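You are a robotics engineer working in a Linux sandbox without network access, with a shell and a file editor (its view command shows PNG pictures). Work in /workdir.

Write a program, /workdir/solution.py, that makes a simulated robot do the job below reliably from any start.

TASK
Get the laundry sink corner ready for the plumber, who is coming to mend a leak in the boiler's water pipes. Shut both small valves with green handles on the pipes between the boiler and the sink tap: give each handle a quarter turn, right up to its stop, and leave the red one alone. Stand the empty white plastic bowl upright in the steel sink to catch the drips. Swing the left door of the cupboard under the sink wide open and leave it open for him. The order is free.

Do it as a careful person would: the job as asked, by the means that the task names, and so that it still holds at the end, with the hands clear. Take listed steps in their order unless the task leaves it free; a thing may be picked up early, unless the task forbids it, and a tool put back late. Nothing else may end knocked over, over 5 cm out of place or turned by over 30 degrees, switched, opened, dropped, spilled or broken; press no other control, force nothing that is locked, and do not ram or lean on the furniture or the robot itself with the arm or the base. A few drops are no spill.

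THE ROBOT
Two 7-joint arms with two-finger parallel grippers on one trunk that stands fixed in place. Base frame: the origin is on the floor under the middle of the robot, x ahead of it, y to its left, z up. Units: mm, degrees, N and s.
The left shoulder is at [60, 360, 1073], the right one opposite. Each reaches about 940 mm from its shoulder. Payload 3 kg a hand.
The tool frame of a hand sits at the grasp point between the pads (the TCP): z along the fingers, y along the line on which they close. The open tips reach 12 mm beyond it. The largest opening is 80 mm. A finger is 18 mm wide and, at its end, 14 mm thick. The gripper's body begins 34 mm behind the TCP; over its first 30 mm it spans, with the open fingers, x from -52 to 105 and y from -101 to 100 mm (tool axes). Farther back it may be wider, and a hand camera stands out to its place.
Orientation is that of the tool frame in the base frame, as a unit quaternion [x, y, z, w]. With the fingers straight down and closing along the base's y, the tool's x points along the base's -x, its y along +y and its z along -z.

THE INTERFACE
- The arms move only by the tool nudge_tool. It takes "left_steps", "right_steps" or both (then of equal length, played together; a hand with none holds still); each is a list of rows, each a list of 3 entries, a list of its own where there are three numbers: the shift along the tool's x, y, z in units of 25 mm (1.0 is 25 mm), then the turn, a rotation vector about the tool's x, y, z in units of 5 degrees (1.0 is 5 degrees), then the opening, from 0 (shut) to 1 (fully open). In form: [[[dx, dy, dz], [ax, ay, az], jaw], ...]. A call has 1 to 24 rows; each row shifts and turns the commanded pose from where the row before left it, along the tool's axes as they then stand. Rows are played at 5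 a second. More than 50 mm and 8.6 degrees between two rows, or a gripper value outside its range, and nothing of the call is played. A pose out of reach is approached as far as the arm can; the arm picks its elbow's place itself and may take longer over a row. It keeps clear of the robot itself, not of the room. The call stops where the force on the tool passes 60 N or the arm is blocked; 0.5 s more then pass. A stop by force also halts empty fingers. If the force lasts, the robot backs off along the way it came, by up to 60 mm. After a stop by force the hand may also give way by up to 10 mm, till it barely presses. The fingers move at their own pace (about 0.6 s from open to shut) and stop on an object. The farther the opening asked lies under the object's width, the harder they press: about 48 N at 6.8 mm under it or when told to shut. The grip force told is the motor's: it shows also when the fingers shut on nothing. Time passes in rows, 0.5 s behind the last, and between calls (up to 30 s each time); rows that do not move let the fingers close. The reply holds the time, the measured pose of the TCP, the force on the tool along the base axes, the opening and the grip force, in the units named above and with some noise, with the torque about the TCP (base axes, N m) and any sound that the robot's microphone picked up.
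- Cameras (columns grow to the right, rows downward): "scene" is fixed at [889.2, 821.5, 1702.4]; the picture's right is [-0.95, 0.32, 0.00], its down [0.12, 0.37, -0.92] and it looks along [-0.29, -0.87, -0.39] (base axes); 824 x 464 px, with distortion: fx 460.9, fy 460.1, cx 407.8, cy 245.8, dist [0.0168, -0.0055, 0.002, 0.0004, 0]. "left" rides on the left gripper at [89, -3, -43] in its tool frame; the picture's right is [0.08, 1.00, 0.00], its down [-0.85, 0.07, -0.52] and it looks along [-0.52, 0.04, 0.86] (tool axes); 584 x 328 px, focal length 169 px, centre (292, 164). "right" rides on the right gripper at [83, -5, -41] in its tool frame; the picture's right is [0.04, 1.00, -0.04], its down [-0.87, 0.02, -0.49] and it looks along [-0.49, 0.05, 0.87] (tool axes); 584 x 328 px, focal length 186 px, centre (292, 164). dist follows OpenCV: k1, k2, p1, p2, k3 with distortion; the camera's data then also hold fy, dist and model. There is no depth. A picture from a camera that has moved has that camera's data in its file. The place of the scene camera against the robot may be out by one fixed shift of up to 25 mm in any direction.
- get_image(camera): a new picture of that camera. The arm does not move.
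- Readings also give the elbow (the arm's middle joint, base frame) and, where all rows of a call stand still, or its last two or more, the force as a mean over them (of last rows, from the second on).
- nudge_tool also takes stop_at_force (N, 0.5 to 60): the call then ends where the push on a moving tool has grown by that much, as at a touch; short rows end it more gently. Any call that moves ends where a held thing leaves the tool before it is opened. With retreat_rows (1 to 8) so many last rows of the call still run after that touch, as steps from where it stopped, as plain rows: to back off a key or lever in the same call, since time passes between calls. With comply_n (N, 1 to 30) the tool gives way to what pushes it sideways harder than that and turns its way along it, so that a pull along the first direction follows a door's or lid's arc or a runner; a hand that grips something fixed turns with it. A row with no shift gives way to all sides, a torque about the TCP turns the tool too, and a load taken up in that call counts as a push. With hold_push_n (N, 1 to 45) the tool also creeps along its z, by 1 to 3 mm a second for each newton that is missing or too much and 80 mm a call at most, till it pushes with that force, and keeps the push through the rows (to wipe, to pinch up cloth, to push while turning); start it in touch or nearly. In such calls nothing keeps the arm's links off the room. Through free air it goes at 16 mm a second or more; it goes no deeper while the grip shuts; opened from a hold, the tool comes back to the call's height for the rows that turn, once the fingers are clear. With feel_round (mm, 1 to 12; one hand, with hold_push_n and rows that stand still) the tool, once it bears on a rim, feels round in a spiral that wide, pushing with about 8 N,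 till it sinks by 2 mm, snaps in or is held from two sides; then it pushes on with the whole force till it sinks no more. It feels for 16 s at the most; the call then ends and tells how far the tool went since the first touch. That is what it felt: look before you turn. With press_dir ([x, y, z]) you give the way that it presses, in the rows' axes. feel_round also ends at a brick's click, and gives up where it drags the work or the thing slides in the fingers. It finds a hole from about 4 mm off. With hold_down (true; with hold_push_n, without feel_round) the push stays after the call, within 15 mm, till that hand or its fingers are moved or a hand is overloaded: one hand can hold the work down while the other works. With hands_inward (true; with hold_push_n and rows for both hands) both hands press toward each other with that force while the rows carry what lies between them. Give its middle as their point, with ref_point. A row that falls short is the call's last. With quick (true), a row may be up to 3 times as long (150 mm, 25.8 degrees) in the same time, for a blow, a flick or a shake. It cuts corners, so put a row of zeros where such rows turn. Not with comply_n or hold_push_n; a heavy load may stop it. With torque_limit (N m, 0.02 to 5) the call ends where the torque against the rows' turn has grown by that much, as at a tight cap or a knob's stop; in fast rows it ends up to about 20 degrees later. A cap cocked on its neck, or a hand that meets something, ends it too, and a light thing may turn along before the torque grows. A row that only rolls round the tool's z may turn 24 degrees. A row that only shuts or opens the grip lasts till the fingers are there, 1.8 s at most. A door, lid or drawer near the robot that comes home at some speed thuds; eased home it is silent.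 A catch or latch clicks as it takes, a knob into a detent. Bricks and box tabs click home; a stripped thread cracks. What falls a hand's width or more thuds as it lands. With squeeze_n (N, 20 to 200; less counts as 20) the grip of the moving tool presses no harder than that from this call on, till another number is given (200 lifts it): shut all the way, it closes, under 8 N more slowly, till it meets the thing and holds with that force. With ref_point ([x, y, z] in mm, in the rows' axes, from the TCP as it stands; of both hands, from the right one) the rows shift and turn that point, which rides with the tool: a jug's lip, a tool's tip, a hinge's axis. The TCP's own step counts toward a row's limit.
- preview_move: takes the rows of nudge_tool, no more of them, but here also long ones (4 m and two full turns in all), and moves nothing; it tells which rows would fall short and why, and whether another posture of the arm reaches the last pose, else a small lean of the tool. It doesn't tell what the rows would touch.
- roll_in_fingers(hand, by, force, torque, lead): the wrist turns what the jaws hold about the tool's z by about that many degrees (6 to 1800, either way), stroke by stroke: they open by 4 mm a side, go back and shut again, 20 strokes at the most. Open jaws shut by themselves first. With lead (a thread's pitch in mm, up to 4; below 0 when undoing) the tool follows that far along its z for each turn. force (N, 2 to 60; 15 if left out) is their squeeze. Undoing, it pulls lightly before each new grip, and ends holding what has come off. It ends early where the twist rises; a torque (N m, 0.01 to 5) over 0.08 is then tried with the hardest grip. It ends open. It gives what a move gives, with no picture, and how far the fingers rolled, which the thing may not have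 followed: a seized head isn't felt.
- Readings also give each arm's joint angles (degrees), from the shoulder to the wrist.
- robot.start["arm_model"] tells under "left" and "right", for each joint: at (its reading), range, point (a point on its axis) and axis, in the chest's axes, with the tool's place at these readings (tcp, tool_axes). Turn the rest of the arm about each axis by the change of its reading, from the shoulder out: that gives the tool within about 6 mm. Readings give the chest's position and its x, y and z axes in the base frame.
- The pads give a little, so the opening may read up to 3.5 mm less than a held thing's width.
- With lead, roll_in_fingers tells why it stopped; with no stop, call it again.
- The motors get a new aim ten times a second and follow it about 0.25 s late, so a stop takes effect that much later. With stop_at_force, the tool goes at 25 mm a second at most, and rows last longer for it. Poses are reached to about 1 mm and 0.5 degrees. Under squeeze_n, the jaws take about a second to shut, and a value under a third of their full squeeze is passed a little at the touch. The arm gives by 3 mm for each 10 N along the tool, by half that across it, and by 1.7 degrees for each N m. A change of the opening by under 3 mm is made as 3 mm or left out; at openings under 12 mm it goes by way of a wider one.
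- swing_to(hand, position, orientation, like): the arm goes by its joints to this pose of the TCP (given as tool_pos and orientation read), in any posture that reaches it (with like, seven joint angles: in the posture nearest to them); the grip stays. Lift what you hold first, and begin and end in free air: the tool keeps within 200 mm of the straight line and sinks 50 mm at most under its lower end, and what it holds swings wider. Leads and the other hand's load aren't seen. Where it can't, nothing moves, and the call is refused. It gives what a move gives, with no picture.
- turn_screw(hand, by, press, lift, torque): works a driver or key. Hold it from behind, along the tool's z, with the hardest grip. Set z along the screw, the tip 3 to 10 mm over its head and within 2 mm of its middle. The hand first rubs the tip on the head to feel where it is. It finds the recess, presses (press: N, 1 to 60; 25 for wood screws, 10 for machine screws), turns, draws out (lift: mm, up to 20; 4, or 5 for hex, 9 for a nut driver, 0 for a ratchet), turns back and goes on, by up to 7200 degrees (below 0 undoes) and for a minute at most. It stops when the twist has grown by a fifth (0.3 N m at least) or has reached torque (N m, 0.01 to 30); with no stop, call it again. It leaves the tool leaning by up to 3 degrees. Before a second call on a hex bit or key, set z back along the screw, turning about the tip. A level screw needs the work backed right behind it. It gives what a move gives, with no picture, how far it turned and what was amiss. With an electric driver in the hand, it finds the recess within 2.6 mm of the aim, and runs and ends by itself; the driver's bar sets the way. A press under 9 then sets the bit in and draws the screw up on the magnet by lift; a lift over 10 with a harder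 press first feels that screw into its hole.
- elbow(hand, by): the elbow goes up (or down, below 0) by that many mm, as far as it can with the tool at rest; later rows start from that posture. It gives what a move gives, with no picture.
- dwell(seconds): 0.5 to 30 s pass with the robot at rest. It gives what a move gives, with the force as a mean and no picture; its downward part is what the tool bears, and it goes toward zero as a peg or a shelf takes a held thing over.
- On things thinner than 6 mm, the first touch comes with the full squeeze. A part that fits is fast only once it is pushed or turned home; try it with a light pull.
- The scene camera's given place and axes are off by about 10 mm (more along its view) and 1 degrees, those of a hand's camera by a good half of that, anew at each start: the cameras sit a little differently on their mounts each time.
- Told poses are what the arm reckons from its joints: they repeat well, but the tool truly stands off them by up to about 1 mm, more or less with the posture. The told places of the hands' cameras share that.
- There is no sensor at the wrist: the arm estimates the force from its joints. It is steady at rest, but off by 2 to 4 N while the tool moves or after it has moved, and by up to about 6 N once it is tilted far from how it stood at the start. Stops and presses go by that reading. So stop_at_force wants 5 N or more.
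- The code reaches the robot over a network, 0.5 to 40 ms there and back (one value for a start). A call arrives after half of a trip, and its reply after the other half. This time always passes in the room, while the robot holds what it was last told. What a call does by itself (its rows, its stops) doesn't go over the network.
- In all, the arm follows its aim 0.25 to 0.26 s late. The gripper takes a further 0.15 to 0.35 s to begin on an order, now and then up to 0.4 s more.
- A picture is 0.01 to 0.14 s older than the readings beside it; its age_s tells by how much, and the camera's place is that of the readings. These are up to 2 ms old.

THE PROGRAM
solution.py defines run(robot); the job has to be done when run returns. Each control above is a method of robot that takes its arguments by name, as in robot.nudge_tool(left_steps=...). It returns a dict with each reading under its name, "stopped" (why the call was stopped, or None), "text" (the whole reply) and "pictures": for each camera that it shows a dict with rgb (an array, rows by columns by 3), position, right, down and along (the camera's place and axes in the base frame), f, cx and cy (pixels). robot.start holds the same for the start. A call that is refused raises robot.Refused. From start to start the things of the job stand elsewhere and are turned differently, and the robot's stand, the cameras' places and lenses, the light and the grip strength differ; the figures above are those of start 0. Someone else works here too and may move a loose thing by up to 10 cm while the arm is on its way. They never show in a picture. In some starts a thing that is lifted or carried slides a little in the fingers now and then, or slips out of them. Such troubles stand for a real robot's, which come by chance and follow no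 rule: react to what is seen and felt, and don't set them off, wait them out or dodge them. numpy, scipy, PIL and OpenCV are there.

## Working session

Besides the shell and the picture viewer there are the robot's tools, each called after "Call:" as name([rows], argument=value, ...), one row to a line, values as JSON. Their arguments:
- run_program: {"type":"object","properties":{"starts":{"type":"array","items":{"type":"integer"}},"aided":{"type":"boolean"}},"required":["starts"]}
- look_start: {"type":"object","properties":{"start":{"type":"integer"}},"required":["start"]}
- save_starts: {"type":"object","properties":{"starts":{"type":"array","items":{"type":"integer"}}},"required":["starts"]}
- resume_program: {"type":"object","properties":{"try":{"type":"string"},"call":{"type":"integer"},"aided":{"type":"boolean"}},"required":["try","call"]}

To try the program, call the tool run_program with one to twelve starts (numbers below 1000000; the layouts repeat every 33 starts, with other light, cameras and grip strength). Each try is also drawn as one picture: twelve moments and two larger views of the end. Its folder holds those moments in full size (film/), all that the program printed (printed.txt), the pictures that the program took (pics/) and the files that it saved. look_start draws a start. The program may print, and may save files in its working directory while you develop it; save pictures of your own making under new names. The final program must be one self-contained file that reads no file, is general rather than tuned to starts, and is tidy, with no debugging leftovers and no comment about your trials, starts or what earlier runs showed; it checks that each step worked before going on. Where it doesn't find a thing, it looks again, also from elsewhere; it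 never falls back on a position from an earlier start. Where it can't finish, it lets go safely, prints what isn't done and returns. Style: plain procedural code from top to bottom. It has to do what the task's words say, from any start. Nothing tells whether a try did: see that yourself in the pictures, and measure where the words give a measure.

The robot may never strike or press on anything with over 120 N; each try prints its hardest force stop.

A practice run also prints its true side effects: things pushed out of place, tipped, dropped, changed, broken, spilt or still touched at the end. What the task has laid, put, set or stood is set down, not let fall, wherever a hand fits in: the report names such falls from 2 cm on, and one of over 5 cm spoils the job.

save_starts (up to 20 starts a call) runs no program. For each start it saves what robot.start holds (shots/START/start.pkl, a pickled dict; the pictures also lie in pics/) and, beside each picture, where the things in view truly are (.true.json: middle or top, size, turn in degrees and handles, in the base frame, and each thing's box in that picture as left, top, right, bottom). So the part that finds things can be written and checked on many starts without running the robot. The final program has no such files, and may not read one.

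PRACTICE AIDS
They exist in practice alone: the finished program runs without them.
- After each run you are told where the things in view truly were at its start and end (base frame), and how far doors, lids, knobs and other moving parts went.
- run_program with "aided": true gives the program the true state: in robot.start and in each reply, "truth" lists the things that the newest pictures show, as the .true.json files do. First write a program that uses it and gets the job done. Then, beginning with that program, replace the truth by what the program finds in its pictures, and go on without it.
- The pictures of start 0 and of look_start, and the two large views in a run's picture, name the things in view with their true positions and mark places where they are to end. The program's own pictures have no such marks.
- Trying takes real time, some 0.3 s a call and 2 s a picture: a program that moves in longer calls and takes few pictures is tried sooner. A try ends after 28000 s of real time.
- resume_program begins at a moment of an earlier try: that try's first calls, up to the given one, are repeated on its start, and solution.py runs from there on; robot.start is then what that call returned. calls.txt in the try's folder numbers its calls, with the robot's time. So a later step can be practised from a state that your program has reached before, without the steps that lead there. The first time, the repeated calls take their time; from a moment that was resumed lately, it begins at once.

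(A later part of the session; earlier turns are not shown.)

Call:
run_program(starts=[660021,660022,660023,660024,660025,660026,660027,660028,660029,660030,660031])

```text
start 660021: the program ran to its end; ended at 170 s after 109 calls; force stops 0; side effects: none; picture: runs/026_start660021/film.png
truly, at the start (base frame, mm): green filling valve middle [575.0, -724.0, 1366.0], turned to 90.0 degrees (shut 0.0, open 90.0); boiler cold inlet valve middle [520.0, -759.0, 1402.0], turned to 90.0 degrees (shut 0.0, open 90.0); white plastic bowl middle [797.0, -49.0, 944.0], turned 169.0 degrees; sink top [487.0, -557.0, 745.0], turned 135.0 degrees; left laundry sink door middle [412.0, -280.0, 490.0], turned to 0.0 degrees (shut 0.0, open 105.0)
truly, at the end (base frame, mm): green filling valve middle [575.0, -724.0, 1366.0], turned to -0.0 degrees (shut 0.0, open 90.0); boiler cold inlet valve middle [520.0, -759.0, 1402.0], turned to -0.0 degrees (shut 0.0, open 90.0); white plastic bowl middle [490.0, -564.0, 783.0], turned 161.0 degrees; sink top [487.0, -557.0, 745.0], turned 135.0 degrees; left laundry sink door middle [422.0, -27.0, 490.0], turned to 100.4 degrees (shut 0.0, open 105.0); boiler cord middle [320.0, -847.0, 1320.0]
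truly, parts that move: green filling valve turns from 0 (shut) to 90 (open) degrees: 90 at the start, -0 to 90 on the way, -0 at the end; boiler cold inlet valve turns from 0 (shut) to 90 (open) degrees: 90 at the start, -0 to 90 on the way, -0 at the end; left laundry sink door turns from 0 (shut) to 105 (open) degrees: 0 at the start, 0 to 100.4 on the way, 100.4 at the end; heating flow valve turns from 0 (shut) to 90 (open) degrees: 90 at the start, 90 to 90 on the way, 90 at the end; swan neck spout turns from -40 (shut) to 40 (open) degrees: 0 at the start, 0 to 0 on the way, 0 at the end; wall soap dispenser lid turns from 0 (shut) to 70 (open) degrees: -0 at the start, -0 to -0 on the way, -0 at the end; hot tap turns from 0 (shut) to 80 (open) degrees: 0 at the start, 0 to 0 on the way, 0 at the end; soap dispenser button slides from 0 (shut) to 10 (open) mm: -0 at the start, -0 to -0 on the way, -0 at the end

start 660022: the program ran to its end; ended at 167 s after 110 calls; force stops 0; side effects: none; picture: runs/026_start660022/film.png
truly, at the start (base frame, mm): green filling valve middle [594.0, -658.0, 1291.0], turned to 90.0 degrees (shut 0.0, open 90.0); boiler cold inlet valve middle [545.0, -694.0, 1325.0], turned to 90.0 degrees (shut 0.0, open 90.0); white plastic bowl middle [805.0, 58.0, 893.0], turned -69.0 degrees; sink top [505.0, -506.0, 708.0], turned 138.0 degrees; left laundry sink door middle [423.0, -249.0, 469.0], turned to 0.0 degrees (shut 0.0, open 105.0); boiler control flap middle [485.0, -567.0, 1736.0], turned to 0.0 degrees (shut 0.0, open 150.0)
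truly, at the end (base frame, mm): green filling valve middle [594.0, -658.0, 1291.0], turned to -0.0 degrees (shut 0.0, open 90.0); boiler cold inlet valve middle [545.0, -694.0, 1325.0], turned to -0.0 degrees (shut 0.0, open 90.0); white plastic bowl middle [514.0, -501.0, 742.0], turned -71.0 degrees; sink top [505.0, -506.0, 708.0], turned 138.0 degrees; left laundry sink door middle [430.0, -5.0, 469.0], turned to 104.3 degrees (shut 0.0, open 105.0); boiler cord middle [360.0, -785.0, 1248.0]; boiler control flap middle [485.0, -567.0, 1736.0], turned to 0.0 degrees (shut 0.0, open 150.0)
truly, parts that move: green filling valve turns from 0 (shut) to 90 (open) degrees: 90 at the start, -0 to 90 on the way, -0 at the end; boiler cold inlet valve turns from 0 (shut) to 90 (open) degrees: 90 at the start, -0 to 90 on the way, -0 at the end; left laundry sink door turns from 0 (shut) to 105 (open) degrees: 0 at the start, 0 to 104.3 on the way, 104.3 at the end; boiler control flap turns from 0 (shut) to 150 (open) degrees: 0 at the start, 0 to 0 on the way, 0 at the end; heating flow valve turns from 0 (shut) to 90 (open) degrees: 90 at the start, 90 to 90 on the way, 90 at the end; swan neck spout turns from -40 (shut) to 40 (open) degrees: 0 at the start, 0 to 0 on the way, 0 at the end; wall soap dispenser lid turns from 0 (shut) to 70 (open) degrees: -0 at the start, -0 to -0 on the way, -0 at the end; hot tap turns from 0 (shut) to 80 (open) degrees: 0 at the start, 0 to 0 on the way, 0 at the end

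start 660023: the program ran to its end; ended at 197 s after 129 calls; force stops 0; side effects: none; picture: runs/026_start660023/film.png
truly, at the start (base frame, mm): green filling valve middle [691.0, -661.0, 1370.0], turned to 90.0 degrees (shut 0.0, open 90.0); boiler cold inlet valve middle [641.0, -702.0, 1406.0], turned to 90.0 degrees (shut 0.0, open 90.0); white plastic bowl middle [793.0, -113.0, 946.0], turned -36.0 degrees; sink top [586.0, -504.0, 746.0], turned 141.0 degrees; left laundry sink door middle [481.0, -236.0, 490.0], turned to 0.0 degrees (shut 0.0, open 105.0)
truly, at the end (base frame, mm): green filling valve middle [691.0, -661.0, 1370.0], turned to -0.0 degrees (shut 0.0, open 90.0); boiler cold inlet valve middle [641.0, -702.0, 1406.0], turned to -0.0 degrees (shut 0.0, open 90.0); white plastic bowl middle [586.0, -515.0, 784.0], turned -18.0 degrees; sink top [586.0, -504.0, 746.0], turned 141.0 degrees; left laundry sink door middle [464.0, 17.0, 490.0], turned to 100.2 degrees (shut 0.0, open 105.0); boiler cord middle [450.0, -811.0, 1324.0]
truly, parts that move: green filling valve turns from 0 (shut) to 90 (open) degrees: 90 at the start, -0 to 90 on the way, -0 at the end; boiler cold inlet valve turns from 0 (shut) to 90 (open) degrees: 90 at the start, -0 to 90 on the way, -0 at the end; left laundry sink door turns from 0 (shut) to 105 (open) degrees: 0 at the start, 0 to 100.2 on the way, 100.2 at the end; heating flow valve turns from 0 (shut) to 90 (open) degrees: 90 at the start, 90 to 90 on the way, 90 at the end; swan neck spout turns from -40 (shut) to 40 (open) degrees: 0 at the start, 0 to 0 on the way, 0 at the end; wall soap dispenser lid turns from 0 (shut) to 70 (open) degrees: -0 at the start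, -0 to -0 on the way, -0 at the end; hot tap turns from 0 (shut) to 80 (open) degrees: 0 at the start, 0 to 0 on the way, 0 at the end; soap dispenser button slides from 0 (shut) to 10 (open) mm: -0 at the start, -0 to -0 on the way, -0 at the end

start 660024: the program ran to its end; ended at 186 s after 128 calls; force stops 0; side effects: none; picture: runs/026_start660024/film.png
truly, at the start (base frame, mm): green filling valve middle [544.0, -794.0, 1388.0], turned to 90.0 degrees (shut 0.0, open 90.0); boiler cold inlet valve middle [487.0, -829.0, 1425.0], turned to 90.0 degrees (shut 0.0, open 90.0); white plastic bowl middle [863.0, -17.0, 958.0], turned 170.0 degrees; sink top [461.0, -622.0, 756.0], turned 133.0 degrees; left laundry sink door middle [395.0, -337.0, 497.0], turned to 0.0 degrees (shut 0.0, open 105.0)
truly, at the end (base frame, mm): green filling valve middle [544.0, -794.0, 1388.0], turned to -0.0 degrees (shut 0.0, open 90.0); boiler cold inlet valve middle [487.0, -829.0, 1425.0], turned to -0.0 degrees (shut 0.0, open 90.0); white plastic bowl middle [460.0, -612.0, 795.0], turned 171.0 degrees; sink top [461.0, -622.0, 756.0], turned 133.0 degrees; left laundry sink door middle [367.0, -301.0, 497.0], turned to 15.7 degrees (shut 0.0, open 105.0)
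truly, parts that move: green filling valve turns from 0 (shut) to 90 (open) degrees: 90 at the start, -0 to 90 on the way, -0 at the end; boiler cold inlet valve turns from 0 (shut) to 90 (open) degrees: 90 at the start, 0 to 90 on the way, -0 at the end; left laundry sink door turns from 0 (shut) to 105 (open) degrees: 0 at the start, 0 to 17.7 on the way, 15.7 at the end; heating flow valve turns from 0 (shut) to 90 (open) degrees: 90 at the start, 90 to 90 on the way, 90 at the end; swan neck spout turns from -40 (shut) to 40 (open) degrees: 0 at the start, 0 to 0 on the way, 0 at the end; wall soap dispenser lid turns from 0 (shut) to 70 (open) degrees: -0 at the start, -0 to -0 on the way, -0 at the end; hot tap turns from 0 (shut) to 80 (open) degrees: 0 at the start, 0 to 0 on the way, 0 at the end; soap dispenser button slides from 0 (shut) to 11 (open) mm: -0 at the start, -0 to -0 on the way, -0 at the end
Not done: the left cupboard door is not wide open.

start 660025: the program ran to its end; ended at 173 s after 113 calls; force stops 0; side effects: none; picture: runs/026_start660025/film.png
truly, at the start (base frame, mm): green filling valve middle [876.0, -210.0, 1327.0], turned to 90.0 degrees (shut 0.0, open 90.0); boiler cold inlet valve middle [861.0, -271.0, 1362.0], turned to 90.0 degrees (shut 0.0, open 90.0); white plastic bowl middle [523.0, 454.0, 919.0], turned 102.0 degrees; sink top [704.0, -149.0, 727.0], turned 178.0 degrees; left laundry sink door middle [469.0, -2.0, 480.0], turned to 0.0 degrees (shut 0.0, open 105.0)
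truly, at the end (base frame, mm): green filling valve middle [876.0, -210.0, 1327.0], turned to -0.0 degrees (shut 0.0, open 90.0); boiler cold inlet valve middle [861.0, -271.0, 1362.0], turned to -0.0 degrees (shut 0.0, open 90.0); white plastic bowl middle [696.0, -147.0, 764.0], turned 103.0 degrees; sink top [704.0, -149.0, 727.0], turned 178.0 degrees; left laundry sink door middle [316.0, 107.0, 480.0], turned to 72.3 degrees (shut 0.0, open 105.0); laundry light switch middle [134.0, -630.0, 1236.0], turned to 10.0 degrees (shut 0.0, open 10.0); pantry light switch middle [134.0, -630.0, 1157.0], turned to 10.0 degrees (shut 0.0, open 10.0)
truly, parts that move: green filling valve turns from 0 (shut) to 90 (open) degrees: 90 at the start, 0 to 90 on the way, -0 at the end; boiler cold inlet valve turns from 0 (shut) to 90 (open) degrees: 90 at the start, -0 to 90 on the way, -0 at the end; left laundry sink door turns from 0 (shut) to 105 (open) degrees: 0 at the start, 0 to 72.8 on the way, 72.3 at the end; heating flow valve turns from 0 (shut) to 90 (open) degrees: 90 at the start, 90 to 90 on the way, 90 at the end; swan neck spout turns from -40 (shut) to 40 (open) degrees: 0 at the start, 0 to 0 on the way, 0 at the end; wall soap dispenser lid turns from 0 (shut) to 70 (open) degrees: -0 at the start, -0 to -0 on the way, -0 at the end; hot tap turns from 0 (shut) to 80 (open) degrees: 0 at the start, 0 to 0 on the way, 0 at the end; soap dispenser button slides from 0 (shut) to 10 (open) mm: -0 at the start, -0 to -0 on the way, -0 at the end
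The robot's own stand keeps the door from opening past 71 degrees.

start 660026: the program ran to its end; ended at 233 s after 175 calls; force stops 0; side effects: none; picture: runs/026_start660026/film.png
truly, at the start (base frame, mm): green filling valve middle [840.0, -592.0, 1245.0], turned to 90.0 degrees (shut 0.0, open 90.0); boiler cold inlet valve middle [823.0, -649.0, 1278.0], turned to 90.0 degrees (shut 0.0, open 90.0); white plastic bowl middle [546.0, -39.0, 860.0], turned 49.0 degrees; sink top [681.0, -527.0, 679.0], turned 175.0 degrees; left laundry sink door middle [466.0, -378.0, 446.0], turned to 0.0 degrees (shut 0.0, open 105.0)
truly, at the end (base frame, mm): green filling valve middle [840.0, -592.0, 1245.0], turned to -0.0 degrees (shut 0.0, open 90.0); boiler cold inlet valve middle [823.0, -649.0, 1278.0], turned to -0.0 degrees (shut 0.0, open 90.0); white plastic bowl middle [676.0, -529.0, 713.0], turned 51.0 degrees; sink top [681.0, -527.0, 679.0], turned 175.0 degrees; left laundry sink door middle [325.0, -193.0, 446.0], turned to 101.3 degrees (shut 0.0, open 105.0)
truly, parts that move: green filling valve turns from 0 (shut) to 90 (open) degrees: 90 at the start, -0 to 90 on the way, -0 at the end; boiler cold inlet valve turns from 0 (shut) to 90 (open) degrees: 90 at the start, -0 to 90 on the way, -0 at the end; left laundry sink door turns from 0 (shut) to 105 (open) degrees: 0 at the start, 0 to 101.3 on the way, 101.3 at the end; heating flow valve turns from 0 (shut) to 90 (open) degrees: 90 at the start, 90 to 90 on the way, 90 at the end; swan neck spout turns from -40 (shut) to 40 (open) degrees: 0 at the start, 0 to 0 on the way, 0 at the end; wall soap dispenser lid turns from 0 (shut) to 70 (open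) degrees: -0 at the start, -0 to -0 on the way, -0 at the end; hot tap turns from 0 (shut) to 80 (open) degrees: 0 at the start, 0 to 0 on the way, 0 at the end; soap dispenser button slides from 0 (shut) to 9 (open) mm: -0 at the start, -0 to -0 on the way, -0 at the end

start 660027: the program ran to its end; ended at 171 s after 109 calls; force stops 0; side effects: none; picture: runs/026_start660027/film.png
truly, at the start (base frame, mm): green filling valve middle [701.0, -740.0, 1431.0], turned to 90.0 degrees (shut 0.0, open 90.0); boiler cold inlet valve middle [647.0, -781.0, 1468.0], turned to 90.0 degrees (shut 0.0, open 90.0); white plastic bowl middle [845.0, -84.0, 991.0], turned 105.0 degrees; sink top [598.0, -572.0, 784.0], turned 139.0 degrees; left laundry sink door middle [502.0, -290.0, 519.0], turned to 0.0 degrees (shut 0.0, open 105.0); relay power adapter middle [300.0, -972.0, 1281.0], turned 139.0 degrees; boiler plug middle [300.0, -972.0, 1340.0], turned 139.0 degrees; relay adapter cord middle [298.0, -973.0, 1148.0]; boiler cord middle [444.0, -885.0, 1384.0]
truly, at the end (base frame, mm): green filling valve middle [701.0, -740.0, 1431.0], turned to -0.0 degrees (shut 0.0, open 90.0); boiler cold inlet valve middle [647.0, -781.0, 1468.0], turned to -0.0 degrees (shut 0.0, open 90.0); white plastic bowl middle [590.0, -578.0, 824.0], turned 105.0 degrees; sink top [598.0, -572.0, 784.0], turned 139.0 degrees; left laundry sink door middle [497.0, -24.0, 519.0], turned to 101.5 degrees (shut 0.0, open 105.0)
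truly, parts that move: green filling valve turns from 0 (shut) to 90 (open) degrees: 90 at the start, -0 to 90 on the way, -0 at the end; boiler cold inlet valve turns from 0 (shut) to 90 (open) degrees: 90 at the start, 0 to 90 on the way, -0 at the end; left laundry sink door turns from 0 (shut) to 105 (open) degrees: 0 at the start, 0 to 101.5 on the way, 101.5 at the end; heating flow valve turns from 0 (shut) to 90 (open) degrees: 90 at the start, 90 to 90 on the way, 90 at the end; swan neck spout turns from -40 (shut) to 40 (open) degrees: 0 at the start, 0 to 0 on the way, 0 at the end; wall soap dispenser lid turns from 0 (shut) to 70 (open) degrees: -0 at the start, -0 to -0 on the way, -0 at the end; hot tap turns from 0 (shut) to 80 (open) degrees: 0 at the start, 0 to 0 on the way, 0 at the end; soap dispenser button slides from 0 (shut) to 11 (open) mm: -0 at the start, -0 to -0 on the way, -0 at the end

start 660028: the program ran to its end; ended at 161 s after 102 calls; force stops 0; side effects: none; picture: runs/026_start660028/film.png
truly, at the start (base frame, mm): green filling valve middle [591.0, -786.0, 1412.0], turned to 90.0 degrees (shut 0.0, open 90.0); boiler cold inlet valve middle [535.0, -823.0, 1449.0], turned to 90.0 degrees (shut 0.0, open 90.0); white plastic bowl middle [831.0, -132.0, 978.0], turned -57.0 degrees; sink top [500.0, -614.0, 772.0], turned 135.0 degrees; left laundry sink door middle [422.0, -329.0, 510.0], turned to 0.0 degrees (shut 0.0, open 105.0)
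truly, at the end (base frame, mm): green filling valve middle [591.0, -786.0, 1412.0], turned to -0.0 degrees (shut 0.0, open 90.0); boiler cold inlet valve middle [535.0, -823.0, 1449.0], turned to -0.0 degrees (shut 0.0, open 90.0); white plastic bowl middle [504.0, -625.0, 812.0], turned -63.0 degrees; sink top [500.0, -614.0, 772.0], turned 135.0 degrees; left laundry sink door middle [432.0, -69.0, 510.0], turned to 100.6 degrees (shut 0.0, open 105.0)
truly, parts that move: green filling valve turns from 0 (shut) to 90 (open) degrees: 90 at the start, -0 to 90 on the way, -0 at the end; boiler cold inlet valve turns from 0 (shut) to 90 (open) degrees: 90 at the start, -0 to 90 on the way, -0 at the end; left laundry sink door turns from 0 (shut) to 105 (open) degrees: 0 at the start, 0 to 100.6 on the way, 100.6 at the end; heating flow valve turns from 0 (shut) to 90 (open) degrees: 90 at the start, 90 to 90 on the way, 90 at the end; swan neck spout turns from -40 (shut) to 40 (open) degrees: 0 at the start, 0 to 0 on the way, 0 at the end; wall soap dispenser lid turns from 0 (shut) to 70 (open) degrees: -0 at the start, -0 to -0 on the way, -0 at the end; hot tap turns from 0 (shut) to 80 (open) degrees: 0 at the start, 0 to 0 on the way, 0 at the end; soap dispenser button slides from 0 (shut) to 11 (open) mm: -0 at the start, -0 to -0 on the way, -0 at the end

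start 660029: the program ran to its end; ended at 166 s after 101 calls; force stops 0; side effects: none; picture: runs/026_start660029/film.png
truly, at the start (base frame, mm): green filling valve middle [900.0, -238.0, 1402.0], turned to 90.0 degrees (shut 0.0, open 90.0); boiler cold inlet valve middle [879.0, -301.0, 1438.0], turned to 90.0 degrees (shut 0.0, open 90.0); white plastic bowl middle [702.0, 450.0, 971.0], turned -25.0 degrees; sink top [724.0, -160.0, 768.0], turned 173.0 degrees; left laundry sink door middle [488.0, 13.0, 507.0], turned to 0.0 degrees (shut 0.0, open 105.0); boiler cord middle [774.0, -498.0, 1355.0]; boiler plug middle [706.0, -649.0, 1313.0], turned 173.0 degrees; relay power adapter middle [706.0, -649.0, 1255.0], turned 173.0 degrees; detergent cap middle [887.0, 484.0, 1212.0], turned -139.0 degrees; bleach cap middle [925.0, 283.0, 1325.0], turned -87.0 degrees; relay adapter cord middle [705.0, -651.0, 1124.0]; swan neck spout middle [935.0, -269.0, 1224.0], turned to 0.0 degrees (shut -40.0, open 40.0); rubber glove middle [917.0, -377.0, 1156.0], turned -97.0 degrees; bleach jug middle [925.0, 283.0, 1135.0], turned -87.0 degrees; detergent bottle middle [884.0, 482.0, 1077.0], turned -139.0 degrees; checked dish cloth middle [994.0, -284.0, 1238.0], its own corners [[1043.0, -277.0, 1156.0], [961.0, -267.0, 1157.0], [954.0, -292.0, 1194.0], [1033.0, -315.0, 1191.0]], 22% lying open
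truly, at the end (base frame, mm): green filling valve middle [900.0, -238.0, 1402.0], turned to -0.0 degrees (shut 0.0, open 90.0); boiler cold inlet valve middle [879.0, -301.0, 1438.0], turned to -0.0 degrees (shut 0.0, open 90.0); white plastic bowl middle [722.0, -155.0, 807.0], turned -19.0 degrees; sink top [724.0, -160.0, 768.0], turned 173.0 degrees; left laundry sink door middle [335.0, 221.0, 507.0], turned to 99.9 degrees (shut 0.0, open 105.0); laundry light switch middle [84.0, -621.0, 1306.0], turned to 10.0 degrees (shut 0.0, open 10.0); pantry light switch middle [84.0, -621.0, 1222.0], turned to 10.0 degrees (shut 0.0, open 10.0)
truly, parts that move: green filling valve turns from 0 (shut) to 90 (open) degrees: 90 at the start, -0 to 90 on the way, -0 at the end; boiler cold inlet valve turns from 0 (shut) to 90 (open) degrees: 90 at the start, 0 to 90 on the way, -0 at the end; left laundry sink door turns from 0 (shut) to 105 (open) degrees: 0 at the start, 0 to 99.9 on the way, 99.9 at the end; swan neck spout turns from -40 (shut) to 40 (open) degrees: 0 at the start, 0 to 0 on the way, 0 at the end; heating flow valve turns from 0 (shut) to 90 (open) degrees: 90 at the start, 90 to 90 on the way, 90 at the end; wall soap dispenser lid turns from 0 (shut) to 70 (open) degrees: -0 at the start, -0 to -0 on the way, -0 at the end; hot tap turns from 0 (shut) to 80 (open) degrees: 0 at the start, 0 to 0 on the way, 0 at the end; soap dispenser button slides from 0 (shut) to 11 (open) mm: -0 at the start, -0 to -0 on the way, -0 at the end

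start 660030: the program ran to its end; ended at 173 s after 107 calls; force stops 0; side effects: none; picture: runs/026_start660030/film.png
truly, at the start (base frame, mm): green filling valve middle [624.0, -666.0, 1384.0], turned to 90.0 degrees (shut 0.0, open 90.0); boiler cold inlet valve middle [571.0, -707.0, 1421.0], turned to 90.0 degrees (shut 0.0, open 90.0); white plastic bowl middle [660.0, -51.0, 953.0], turned -104.0 degrees; sink top [521.0, -504.0, 752.0], turned 139.0 degrees; left laundry sink door middle [423.0, -229.0, 492.0], turned to 0.0 degrees (shut 0.0, open 105.0)
truly, at the end (base frame, mm): green filling valve middle [624.0, -666.0, 1384.0], turned to -0.0 degrees (shut 0.0, open 90.0); boiler cold inlet valve middle [571.0, -707.0, 1421.0], turned to -0.0 degrees (shut 0.0, open 90.0); white plastic bowl middle [529.0, -506.0, 789.0], turned -111.0 degrees; sink top [521.0, -504.0, 752.0], turned 139.0 degrees; left laundry sink door middle [410.0, 27.0, 492.0], turned to 99.5 degrees (shut 0.0, open 105.0); boiler cord middle [375.0, -811.0, 1338.0]
truly, parts that move: green filling valve turns from 0 (shut) to 90 (open) degrees: 90 at the start, -0 to 90 on the way, -0 at the end; boiler cold inlet valve turns from 0 (shut) to 90 (open) degrees: 90 at the start, 0 to 90 on the way, -0 at the end; left laundry sink door turns from 0 (shut) to 105 (open) degrees: 0 at the start, 0 to 99.5 on the way, 99.5 at the end; heating flow valve turns from 0 (shut) to 90 (open) degrees: 90 at the start, 90 to 90 on the way, 90 at the end; swan neck spout turns from -40 (shut) to 40 (open) degrees: 0 at the start, 0 to 0 on the way, 0 at the end; wall soap dispenser lid turns from 0 (shut) to 70 (open) degrees: -0 at the start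, -0 to -0 on the way, -0 at the end; hot tap turns from 0 (shut) to 80 (open) degrees: 0 at the start, 0 to 0 on the way, 0 at the end; soap dispenser button slides from 0 (shut) to 11 (open) mm: -0 at the start, -0 to -0 on the way, -0 at the end

start 660031: the program ran to its end; ended at 199 s after 128 calls; force stops 0; side effects: none; picture: runs/026_start660031/film.png
truly, at the start (base frame, mm): green filling valve middle [581.0, -636.0, 1253.0], turned to 90.0 degrees (shut 0.0, open 90.0); boiler cold inlet valve middle [533.0, -673.0, 1286.0], turned to 90.0 degrees (shut 0.0, open 90.0); white plastic bowl middle [723.0, -38.0, 865.0], turned -167.0 degrees; sink top [487.0, -490.0, 682.0], turned 140.0 degrees; left laundry sink door middle [397.0, -242.0, 448.0], turned to 0.0 degrees (shut 0.0, open 105.0); boiler control flap middle [470.0, -551.0, 1689.0], turned to 0.0 degrees (shut 0.0, open 150.0)
truly, at the end (base frame, mm): green filling valve middle [581.0, -636.0, 1253.0], turned to -0.0 degrees (shut 0.0, open 90.0); boiler cold inlet valve middle [533.0, -673.0, 1286.0], turned to -0.0 degrees (shut 0.0, open 90.0); white plastic bowl middle [493.0, -483.0, 717.0], turned -161.0 degrees; sink top [487.0, -490.0, 682.0], turned 140.0 degrees; left laundry sink door middle [385.0, -11.0, 448.0], turned to 99.9 degrees (shut 0.0, open 105.0); boiler control flap middle [470.0, -551.0, 1689.0], turned to 0.0 degrees (shut 0.0, open 150.0); boiler cord middle [356.0, -769.0, 1212.0]; heating flow valve middle [654.0, -673.0, 1307.0], turned to 90.0 degrees (shut 0.0, open 90.0)
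truly, parts that move: green filling valve turns from 0 (shut) to 90 (open) degrees: 90 at the start, -0 to 90 on the way, -0 at the end; boiler cold inlet valve turns from 0 (shut) to 90 (open) degrees: 90 at the start, -0 to 90 on the way, -0 at the end; left laundry sink door turns from 0 (shut) to 105 (open) degrees: 0 at the start, 0 to 99.9 on the way, 99.9 at the end; boiler control flap turns from 0 (shut) to 150 (open) degrees: 0 at the start, 0 to 0 on the way, 0 at the end; heating flow valve turns from 0 (shut) to 90 (open) degrees: 90 at the start, 90 to 90 on the way, 90 at the end; swan neck spout turns from -40 (shut) to 40 (open) degrees: 0 at the start, 0 to 0 on the way, 0 at the end; wall soap dispenser lid turns from 0 (shut) to 70 (open) degrees: -0 at the start, -0 to -0 on the way, -0 at the end; hot tap turns from 0 (shut) to 80 (open) degrees: 0 at the start, 0 to 0 on the way, 0 at the end
```

```bash
cd /workdir && cat src/70_task.py
```

```text
# ---------------------------------------------------------------- the corner and the valves

def look(job, hand):
    picture = job["robot"].get_image(camera=hand)["pictures"][hand]
    return make_view(picture, pose_of(job, hand)[1] @ job["shift"][hand])


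def look_from_above(job, point):
    """A view of a point from close above it, or from where a hand rests if none gets there."""
    strokes = [(tilt / 100, [backed_off((point, turn(UP, bearing) @ turn(Y, 180 - tilt) @ turn(UP, spin)), 220)])
               for bearing, tilt, spin in grid(range(0, 360, 45), (10, 30), range(0, 360, 90))]
    hand, _ = begin_with_best_hand(job, strokes)
    view = look(job, hand or "right")
    park(job)
    return view


def find_corner(job):
    """The corner's frame, or None. Unless the sink is plain to see, the hands turn till two views agree."""
    origins = []
    for hand, swivel in itertools.product(HANDS, (0, -15, -30, 80)):
        if swivel:
            roll(job, hand, -swivel, degrees=16)
        room, support = sink_in_view(look(job, hand))
        if support > 0.35 or any(np.linalg.norm(room["origin"] - origin) < 25 for origin in origins):
            return room
        origins.append(room["origin"])
    return None


def anchor(job, landmark, measured):
    """Shift the corner's frame so that a point of the furniture lies where it was measured."""
    job["room"]["origin"] = job["room"]["origin"] + measured - to_base(job["room"], landmark)


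def valve_strokes(job, hand, valve):
    """Ways to pinch a valve's wing and roll it. The tool swivels clear of the cord, and may lean for reach."""
    centre, axis = to_base(job["room"], valve["at"]), job["room"]["axes"] @ turn(UP, valve["swivel"]) @ valve["axis"]
    towards, strokes = np.cross(axis, centre - job["arms"][hand]["shoulder"]), []
    for lean, dip, side in grid((0, 7, 14), (0, -8), (1, -1)):
        axes = turn(np.cross(UP, axis), dip) @ turn(towards, lean) @ axes_from(axis, side * UP)
        poses = [backed_off((centre, axes @ turn(UP, angle)), distance)
                 for angle, distance in ((0, 100), (0, 6), (50, 6), (105, 6), (105, 86))]
        strokes.append((lean / 40 - dip / 30, poses))
    return strokes


def turn_valve(job, hand, valve):
    """From in front of a valve: measure it, pinch it and turn it up to its stop. True if it went all the way."""
    room, axes, sightings = job["room"], pose_of(job, hand)[1], []
    centre = expected = to_base(room, valve["at"])
    for distance, care in ((22, {}), (6, {"stop_at_force": 8})):
        sighting = sight_valve(look(job, hand), room, valve, centre)
        sightings += [sighting] if sighting else []
        if not sightings:
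            return False
        centre, turned = meeting_point(sightings, expected), min(sightings[0][2], 80)
        pose = backed_off((centre, axes @ turn(UP, turned)), distance)
        follow(job, hand, [pose], mm=30, jaw=0.35, **care)
        if not is_at(job, hand, pose):
            return False
    roll(job, hand, 1, degrees=0.3, jaw=0, squeeze_n=20)
    if not roll(job, hand, 85 - turned, degrees=22, squeeze_n=200) or job["reading"][hand + "_finger_gap"] < 7:
        return False
    anchor(job, valve["at"], centre)
    for torque in (0.4, 0.6, 0.8):
        roll(job, hand, 30, degrees=2.6, torque_limit=torque)
        turned = np.degrees(rotation_vectors(axes.T @ pose_of(job, hand)[1])[2])
        if turned > 90:
            roll(job, hand, max(0, 90 + PAD_TWIST - turned), degrees=2.6, squeeze_n=20)
            return True
    return False


def shut_valve(job, valve, hurry):
    """True once the valve has met its stop and its wing is seen to lie across the pipe."""
    hand = "right"
    job["jaw"][hand] = 0.35
    for attempt in range(4):
        hurry = hurry and not attempt
        ways = plan_strokes(job, hand, varied(job, valve_strokes(job, hand, valve), attempt), 500 if hurry else 4000)
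        if begin_stroke(job, hand, ways, hurry) is not None:
            front, at_stop = pose_of(job, hand)[0], turn_valve(job, hand, valve)
            let_go(job, hand, 0.35, min(80, np.linalg.norm(pose_of(job, hand)[0] - front)))
            sighting = sight_valve(look(job, hand), job["room"], valve, to_base(job["room"], valve["at"]))
            if sighting and sighting[2] == 90 and at_stop:
                return True
            if sighting:
                continue
        if not hurry:
            park(job)
            job["room"] = find_corner(job) or job["room"]
    return False


# ---------------------------------------------------------------- the bowl

def find_bowl(job):
    """Look at one stretch of the worktop after another, and into the sink; gives the bowl or None."""
    for place in ((-170, 560, WORKTOP), (-40, 60, SINK_FLOOR), (-170, 760, WORKTOP), (-200, 380, WORKTOP)):
        rim = to_base(job["room"], place + BOWL_HEIGHT * UP)
        bowl = bowl_in_view(look_from_above(job, rim), job["room"], rim, 200)
        if bowl:
            return bowl
    return None


def rim_grasp(bowl, bearing, side, lean):
    """The pose that pinches the bowl's wall; lean tips the tool outwards, for more reach."""
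    outward = turn(UP, bearing) @ X
    along_rim = np.cross(UP, outward)
    down_wall = turn(along_rim, BOWL_FLARE) @ -UP
    return (bowl["rim"] + (bowl["radius"] - 4) * outward + 17 * down_wall,
            axes_from(turn(along_rim, lean) @ down_wall, side * along_rim))


def carry_stroke(job, goal, bearing, twist, side, lean):
    """A way to take the bowl by its rim and carry it low, in front of the bottles, till its foot is at goal."""
    room, bowl = job["room"], job["bowl"]
    x, y, top = to_room(room, bowl["rim"])
    lane = [(-180, y), (-180, max(goal[1], 280))] if top > SINK_TOP else [(x, y), (x, y)]
    rims = [(*place, top + 22) for place in ((x, y), *lane, goal[:2])] + [goal + BOWL_HEIGHT * UP]
    grasp = rim_grasp(bowl, bearing + twist, side, lean)
    poses = [backed_off(grasp, 90), grasp]
    poses += [rim_grasp({**bowl, "rim": rim}, bearing + share * twist, side, share * lean)
              for rim, share in zip(to_base(room, rims), (1, 1, 0.4, 0, 0))]
    return lean / 40 + abs(twist) / 300, poses + [(poses[-1][0] + 130 * UP, poses[-1][1])]


def pick_bowl(job, hand, goal, style):
    """From above its rim: measure the bowl anew and pinch it. Gives the poses that follow, or None."""
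    for distance in (50, 0):
        before = job["bowl"]["rim"]
        job["bowl"] = bowl_in_view(look(job, hand), job["room"], before, 120)
        if not job["bowl"] or np.linalg.norm(job["bowl"]["rim"] - before) > 25:
            return None
        _, poses = carry_stroke(job, goal, *style)
        if not follow(job, hand, [backed_off(poses[1], distance)], jaw=0.6, stop_at_force=10):
            return None
    set_jaw(job, hand, 0, squeeze_n=200)
    return poses[1:] if holds_bowl(job, hand) else None


def holds_bowl(job, hand):
    return 1 < job["reading"][hand + "_finger_gap"] < 14


def carry_bowl(job, goal):
    """Carry the bowl to goal. True if it was set down and is seen there; None if no hand can do it."""
    styles = grid(range(0, 360, 15), (-50, -25, 0, 25, 50), (1, -1), (0, 20))
    hand, number = begin_with_best_hand(job, [carry_stroke(job, goal, *style) for style in styles], 6000)
    if not hand:
        return None
    hover, poses = pose_of(job, hand), pick_bowl(job, hand, goal, styles[number])
    if not poses:
        let_go(job, hand, 0.6, np.linalg.norm(pose_of(job, hand)[0] - hover[0]))
        return False
    grasp, lifted, *across, (down, axes), _ = poses
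    carried = (follow(job, hand, [lifted], mm=10) and holds_bowl(job, hand)
               and follow(job, hand, across, mm=20, degrees=4))
    if not carried and holds_bowl(job, hand):
        follow(job, hand, [lifted], mm=20, degrees=4)
        down, axes = grasp
    touched = holds_bowl(job, hand) and not follow(job, hand, [(down - 25 * UP, axes)], mm=10, stop_at_force=6)
    position, axes = pose_of(job, hand)
    set_down = touched and holds_bowl(job, hand) and abs(position[2] - down[2]) < 30
    set_jaw(job, hand, 0.5)
    follow(job, hand, [(position + 130 * UP, axes)])
    job["bowl"] = bowl_in_view(look(job, hand), job["room"], to_base(job["room"], goal + BOWL_HEIGHT * UP), 70)
    return bool(carried and set_down and job["bowl"])


def stand_bowl_in_sink(job):
    """Where no one hand reaches both the bowl and the sink, the bowl is first set down nearer."""
    for _ in range(7):
        park(job)
        job["bowl"] = job["bowl"] or find_bowl(job)
        if not job["bowl"]:
            return False
        in_sink = carry_bowl(job, (0, 0, SINK_FLOOR))
        if in_sink:
            return True
        if in_sink is None and to_room(job["room"], job["bowl"]["rim"])[2] > SINK_TOP:
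            carry_bowl(job, (-175, 470, WORKTOP))
    return False


# ---------------------------------------------------------------- the door

def on_door(room, angle, position, axes):
    frame = door_frame(room, angle)
    return to_base(frame, position), frame["axes"] @ axes


def short_of(job, hand, pose):
    """By how many degrees round the hinge a hand has stayed short of a pose."""
    x, y, _ = (to_room(job["room"], (pose_of(job, hand)[0], pose[0])) - HINGE).T
    return np.diff(np.degrees(np.arctan2(-x, -y)))[0]


def pull_strokes(room, angles):
    """Ways to pinch the handle and pull; once the catch has let go, the hand may turn on the bar."""
    strokes, shares = [], np.clip((np.array(angles) - 5) / (angles[-1] - 5), 0, 1)
    for yaw, tilt in ((0, 0), (-15, 0), (-15, -12), (-18, -25), (-18, -33)):
        for pitch, rise, swivel, side in grid((20, 30, 40, 50), (0, 12), (0, 15), (1, -1)):
            poses = [on_door(room, angle, DOOR_HANDLE + 6 * UP, turn(X, tilt) @ turn(UP, yaw + share * swivel)
                             @ turn(Y, min(55, pitch + share * rise)) @ axes_from(X, side * UP))
                     for angle, share in zip(angles, shares)]
            poses[0], poses[-1] = backed_off(poses[0], 50), backed_off(poses[-1], 30)
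            strokes.append((-tilt / 40 + (rise + swivel - yaw) / 150, poses))
    return strokes


def pull_door(job, attempt):
    """Pull the door off its catch by the handle, till fingers fit in behind its top edge."""
    room, first, views = job["room"], job["door"], []
    angles = [first, first, *np.linspace(first + 5, DOOR_AJAR, 3), DOOR_AJAR]
    hand, number = begin_with_best_hand(job, varied(job, pull_strokes(room, angles), attempt), 8000, angles)
    if not hand:
        return
    for distance in (25, 0):
        if first < 2:
            views.append(look(job, hand))
            handle = handle_in_views(views, room)
            if handle is None:
                break
            anchor(job, DOOR_HANDLE, handle)
        _, poses = pull_strokes(room, angles)[number]
        if not follow(job, hand, [backed_off(poses[1], distance)], jaw=0.45, stop_at_force=12):
            break
    else:
        if 6 < set_jaw(job, hand, 0, squeeze_n=20) < 30:
            follow(job, hand, poses[2:-1], mm=6, degrees=2, squeeze_n=200)
            if job["reading"][hand + "_finger_gap"] > 5:
                job["door"] = angles[-1] - short_of(job, hand, poses[-2])
    let_go(job, hand, 0.45, 30)
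    park(job)


def push_strokes(room, angles):
    """Ways to dip the shut fingers beside the door's top edge and push it round through these angles."""
    strokes, side = [], np.sign(angles[-1] - angles[0])
    for radius, lean, spin, lag in grid((230, 265, 300), (0, 10, 20), range(0, 360, 30), (0, 0.5, 1)):
        poses = []
        for angle in angles:
            share = (angle - angles[0]) / (angles[-1] - angles[0])
            axes = turn(Y, 180 - lean * (1 - share * lag)) @ turn(UP, spin - lag * (angle - angles[0]))
            aside = DOOR_THICKNESS / 2 + np.abs(axes[0]) @ (9, 14, 0) + (radius - 150) / 9 * (share == 0)
            poses.append(on_door(room, angle, HINGE + (DOOR_THICKNESS / 2 + side * aside, -radius, DOOR_TOP - 7), axes))
        poses[0], poses[-1] = backed_off(poses[0], 60), backed_off(poses[-1], 60)
        strokes.append(((300 - radius) / 200 + lean * (side < 0), poses))
    return strokes


def push_door(job, last, most=np.inf):
    """Push the door round to that angle, or till it meets something. False if no hand can do that."""
    angles = [job["door"], *np.linspace(job["door"], last, 8), last]
    strokes = push_strokes(job["room"], angles)
    hand, number = begin_with_best_hand(job, strokes, 8000, angles, most)
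    if not hand:
        return False
    _, (above, beside, *arc, _) = strokes[number]
    set_jaw(job, hand, 0)
    if follow(job, hand, [backed_off(beside, 35)]) and follow(job, hand, [beside], mm=3, stop_at_force=10):
        follow(job, hand, arc, mm=15, degrees=3, stop_at_force=15)
        job["door"] = last - short_of(job, hand, arc[-1])
        above = backed_off(pose_of(job, hand), 60)
    else:
        job["door"] -= 2 * np.sign(last - job["door"])  # the fingers landed on the door's edge
    follow(job, hand, [above])
    park(job)
    return True


def see_door(job):
    """The door's angle from where the hands rest, or from above if it ought to be seen; None if nearly shut."""
    room = job["room"]
    seen = door_in_views([look(job, hand) for hand in HANDS], room)
    if not seen and job["door"] > 60:
        seen = door_in_views([look_from_above(job, to_base(door_frame(room, 55), DOOR_HANDLE + 100 * UP))], room)
    return seen


def open_door(job):
    """True once the door is seen wide open. Where it meets the robot's own stand, it is left just clear of that."""
    park(job)
    for attempt in range(10):
        seen = see_door(job)
        if seen and seen > 85:
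            return True
        if (seen and seen > 45 and abs(seen - job["door"]) > 6) or job["door"] > 95:
            job["door"] = seen or DOOR_AJAR
        if job["door"] < DOOR_AJAR - 8:
            pull_door(job, attempt)
        elif not push_door(job, DOOR_WIDE, most=1.2):
            push_door(job, min(job["door"] + 17, DOOR_WIDE))
        free_edge = to_base(door_frame(job["room"], job["door"]), HINGE - DOOR_WIDTH * Y)
        if 60 < job["door"] < 90 and free_edge[0] < STAND_FRONT + 10:
            push_door(job, np.degrees(np.arcsin(np.sin(np.radians(job["door"])) - 1.3 / DOOR_WIDTH)))
            print(f"The robot's own stand keeps the door from opening past {job['door']:.0f} degrees.")
            return (see_door(job) or 0) > 60
    return False


# ---------------------------------------------------------------- the job

def run(robot):
    cv2.setNumThreads(1)
    job = {"robot": robot, "reading": robot.start, "random": np.random.default_rng(0),
           "arms": {hand: make_arm(robot.start, hand) for hand in HANDS}, "jaw": dict.fromkeys(HANDS, 1.0),
           "room": None, "bowl": None, "door": 0.0}
    job["shift"] = {hand: camera_shift(job, hand) for hand in HANDS}
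    job["room"] = find_corner(job)
    if not job["room"]:
        print("Not done: the valves, the bowl and the door, as the sink was not found.")
        return
    for number, (name, valve) in enumerate(VALVES.items()):
        if not shut_valve(job, valve, hurry=number == 0):
            print(f"Not done: the green {name} is not shut.")
    if not stand_bowl_in_sink(job):
        print("Not done: the bowl does not stand in the sink.")
    if not open_door(job):
        print("Not done: the left cupboard door is not wide open.")
```

```bash
cd /workdir && ls runs/026_start660024/ && cat runs/026_start660024/printed.txt && cut -c1-220 runs/026_start660024/calls.txt | tail -75
```

```text
calls.txt
film
film.png
pics
printed.txt
solution.py
Not done: the left cupboard door is not wide open.
54 66.6 s nudge_tool
55 67.9 s nudge_tool
56 69.0 s nudge_tool
57 74.5 s nudge_tool
58 78.4 s nudge_tool
59 86.8 s nudge_tool
60 88.1 s nudge_tool
61 89.8 s nudge_tool
62 89.8 s get_image
63 91.0 s swing_to
64 92.3 s swing_to
65 93.5 s swing_to
66 94.8 s swing_to
67 96.0 s swing_to
68 96.0 s get_image
69 96.0 s get_image
70 99.7 s swing_to
71 100.8 s swing_to
72 102.0 s swing_to
73 103.9 s swing_to
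74 105.0 s swing_to
75 106.2 s swing_to
76 107.4 s swing_to
77 108.5 s swing_to
78 109.7 s swing_to
79 109.7 s get_image
80 111.3 s nudge_tool
81 111.3 s get_image
82 113.0 s nudge_tool
83 114.3 s nudge_tool
84 118.0 s nudge_tool
85 119.2 s nudge_tool
86 120.0 s nudge_tool
87 121.5 s swing_to
88 122.7 s swing_to
89 123.9 s swing_to
90 124.9 s swing_to
91 125.9 s swing_to
92 127.2 s swing_to
93 128.6 s swing_to
94 130.7 s swing_to
95 130.7 s get_image
96 130.7 s get_image
97 136.7 s swing_to
98 138.7 s swing_to
99 139.9 s swing_to
100 141.9 s swing_to
101 143.9 s swing_to
102 145.1 s swing_to
103 147.2 s nudge_tool
104 148.1 s nudge_tool
105 149.1 s nudge_tool
106 150.0 s nudge_tool
107 151.5 s swing_to
108 152.7 s swing_to
109 154.7 s swing_to
110 155.9 s swing_to
111 157.3 s swing_to
112 159.3 s swing_to
113 159.3 s get_image
114 159.3 s get_image
115 163.0 s get_image
116 163.0 s get_image
117 166.9 s get_image
118 166.9 s get_image
119 170.7 s get_image
120 170.8 s get_image
121 174.6 s get_image
122 174.6 s get_image
123 178.4 s get_image
124 178.4 s get_image
125 182.3 s get_image
126 182.3 s get_image
127 186.3 s get_image
128 186.4 s get_image
```

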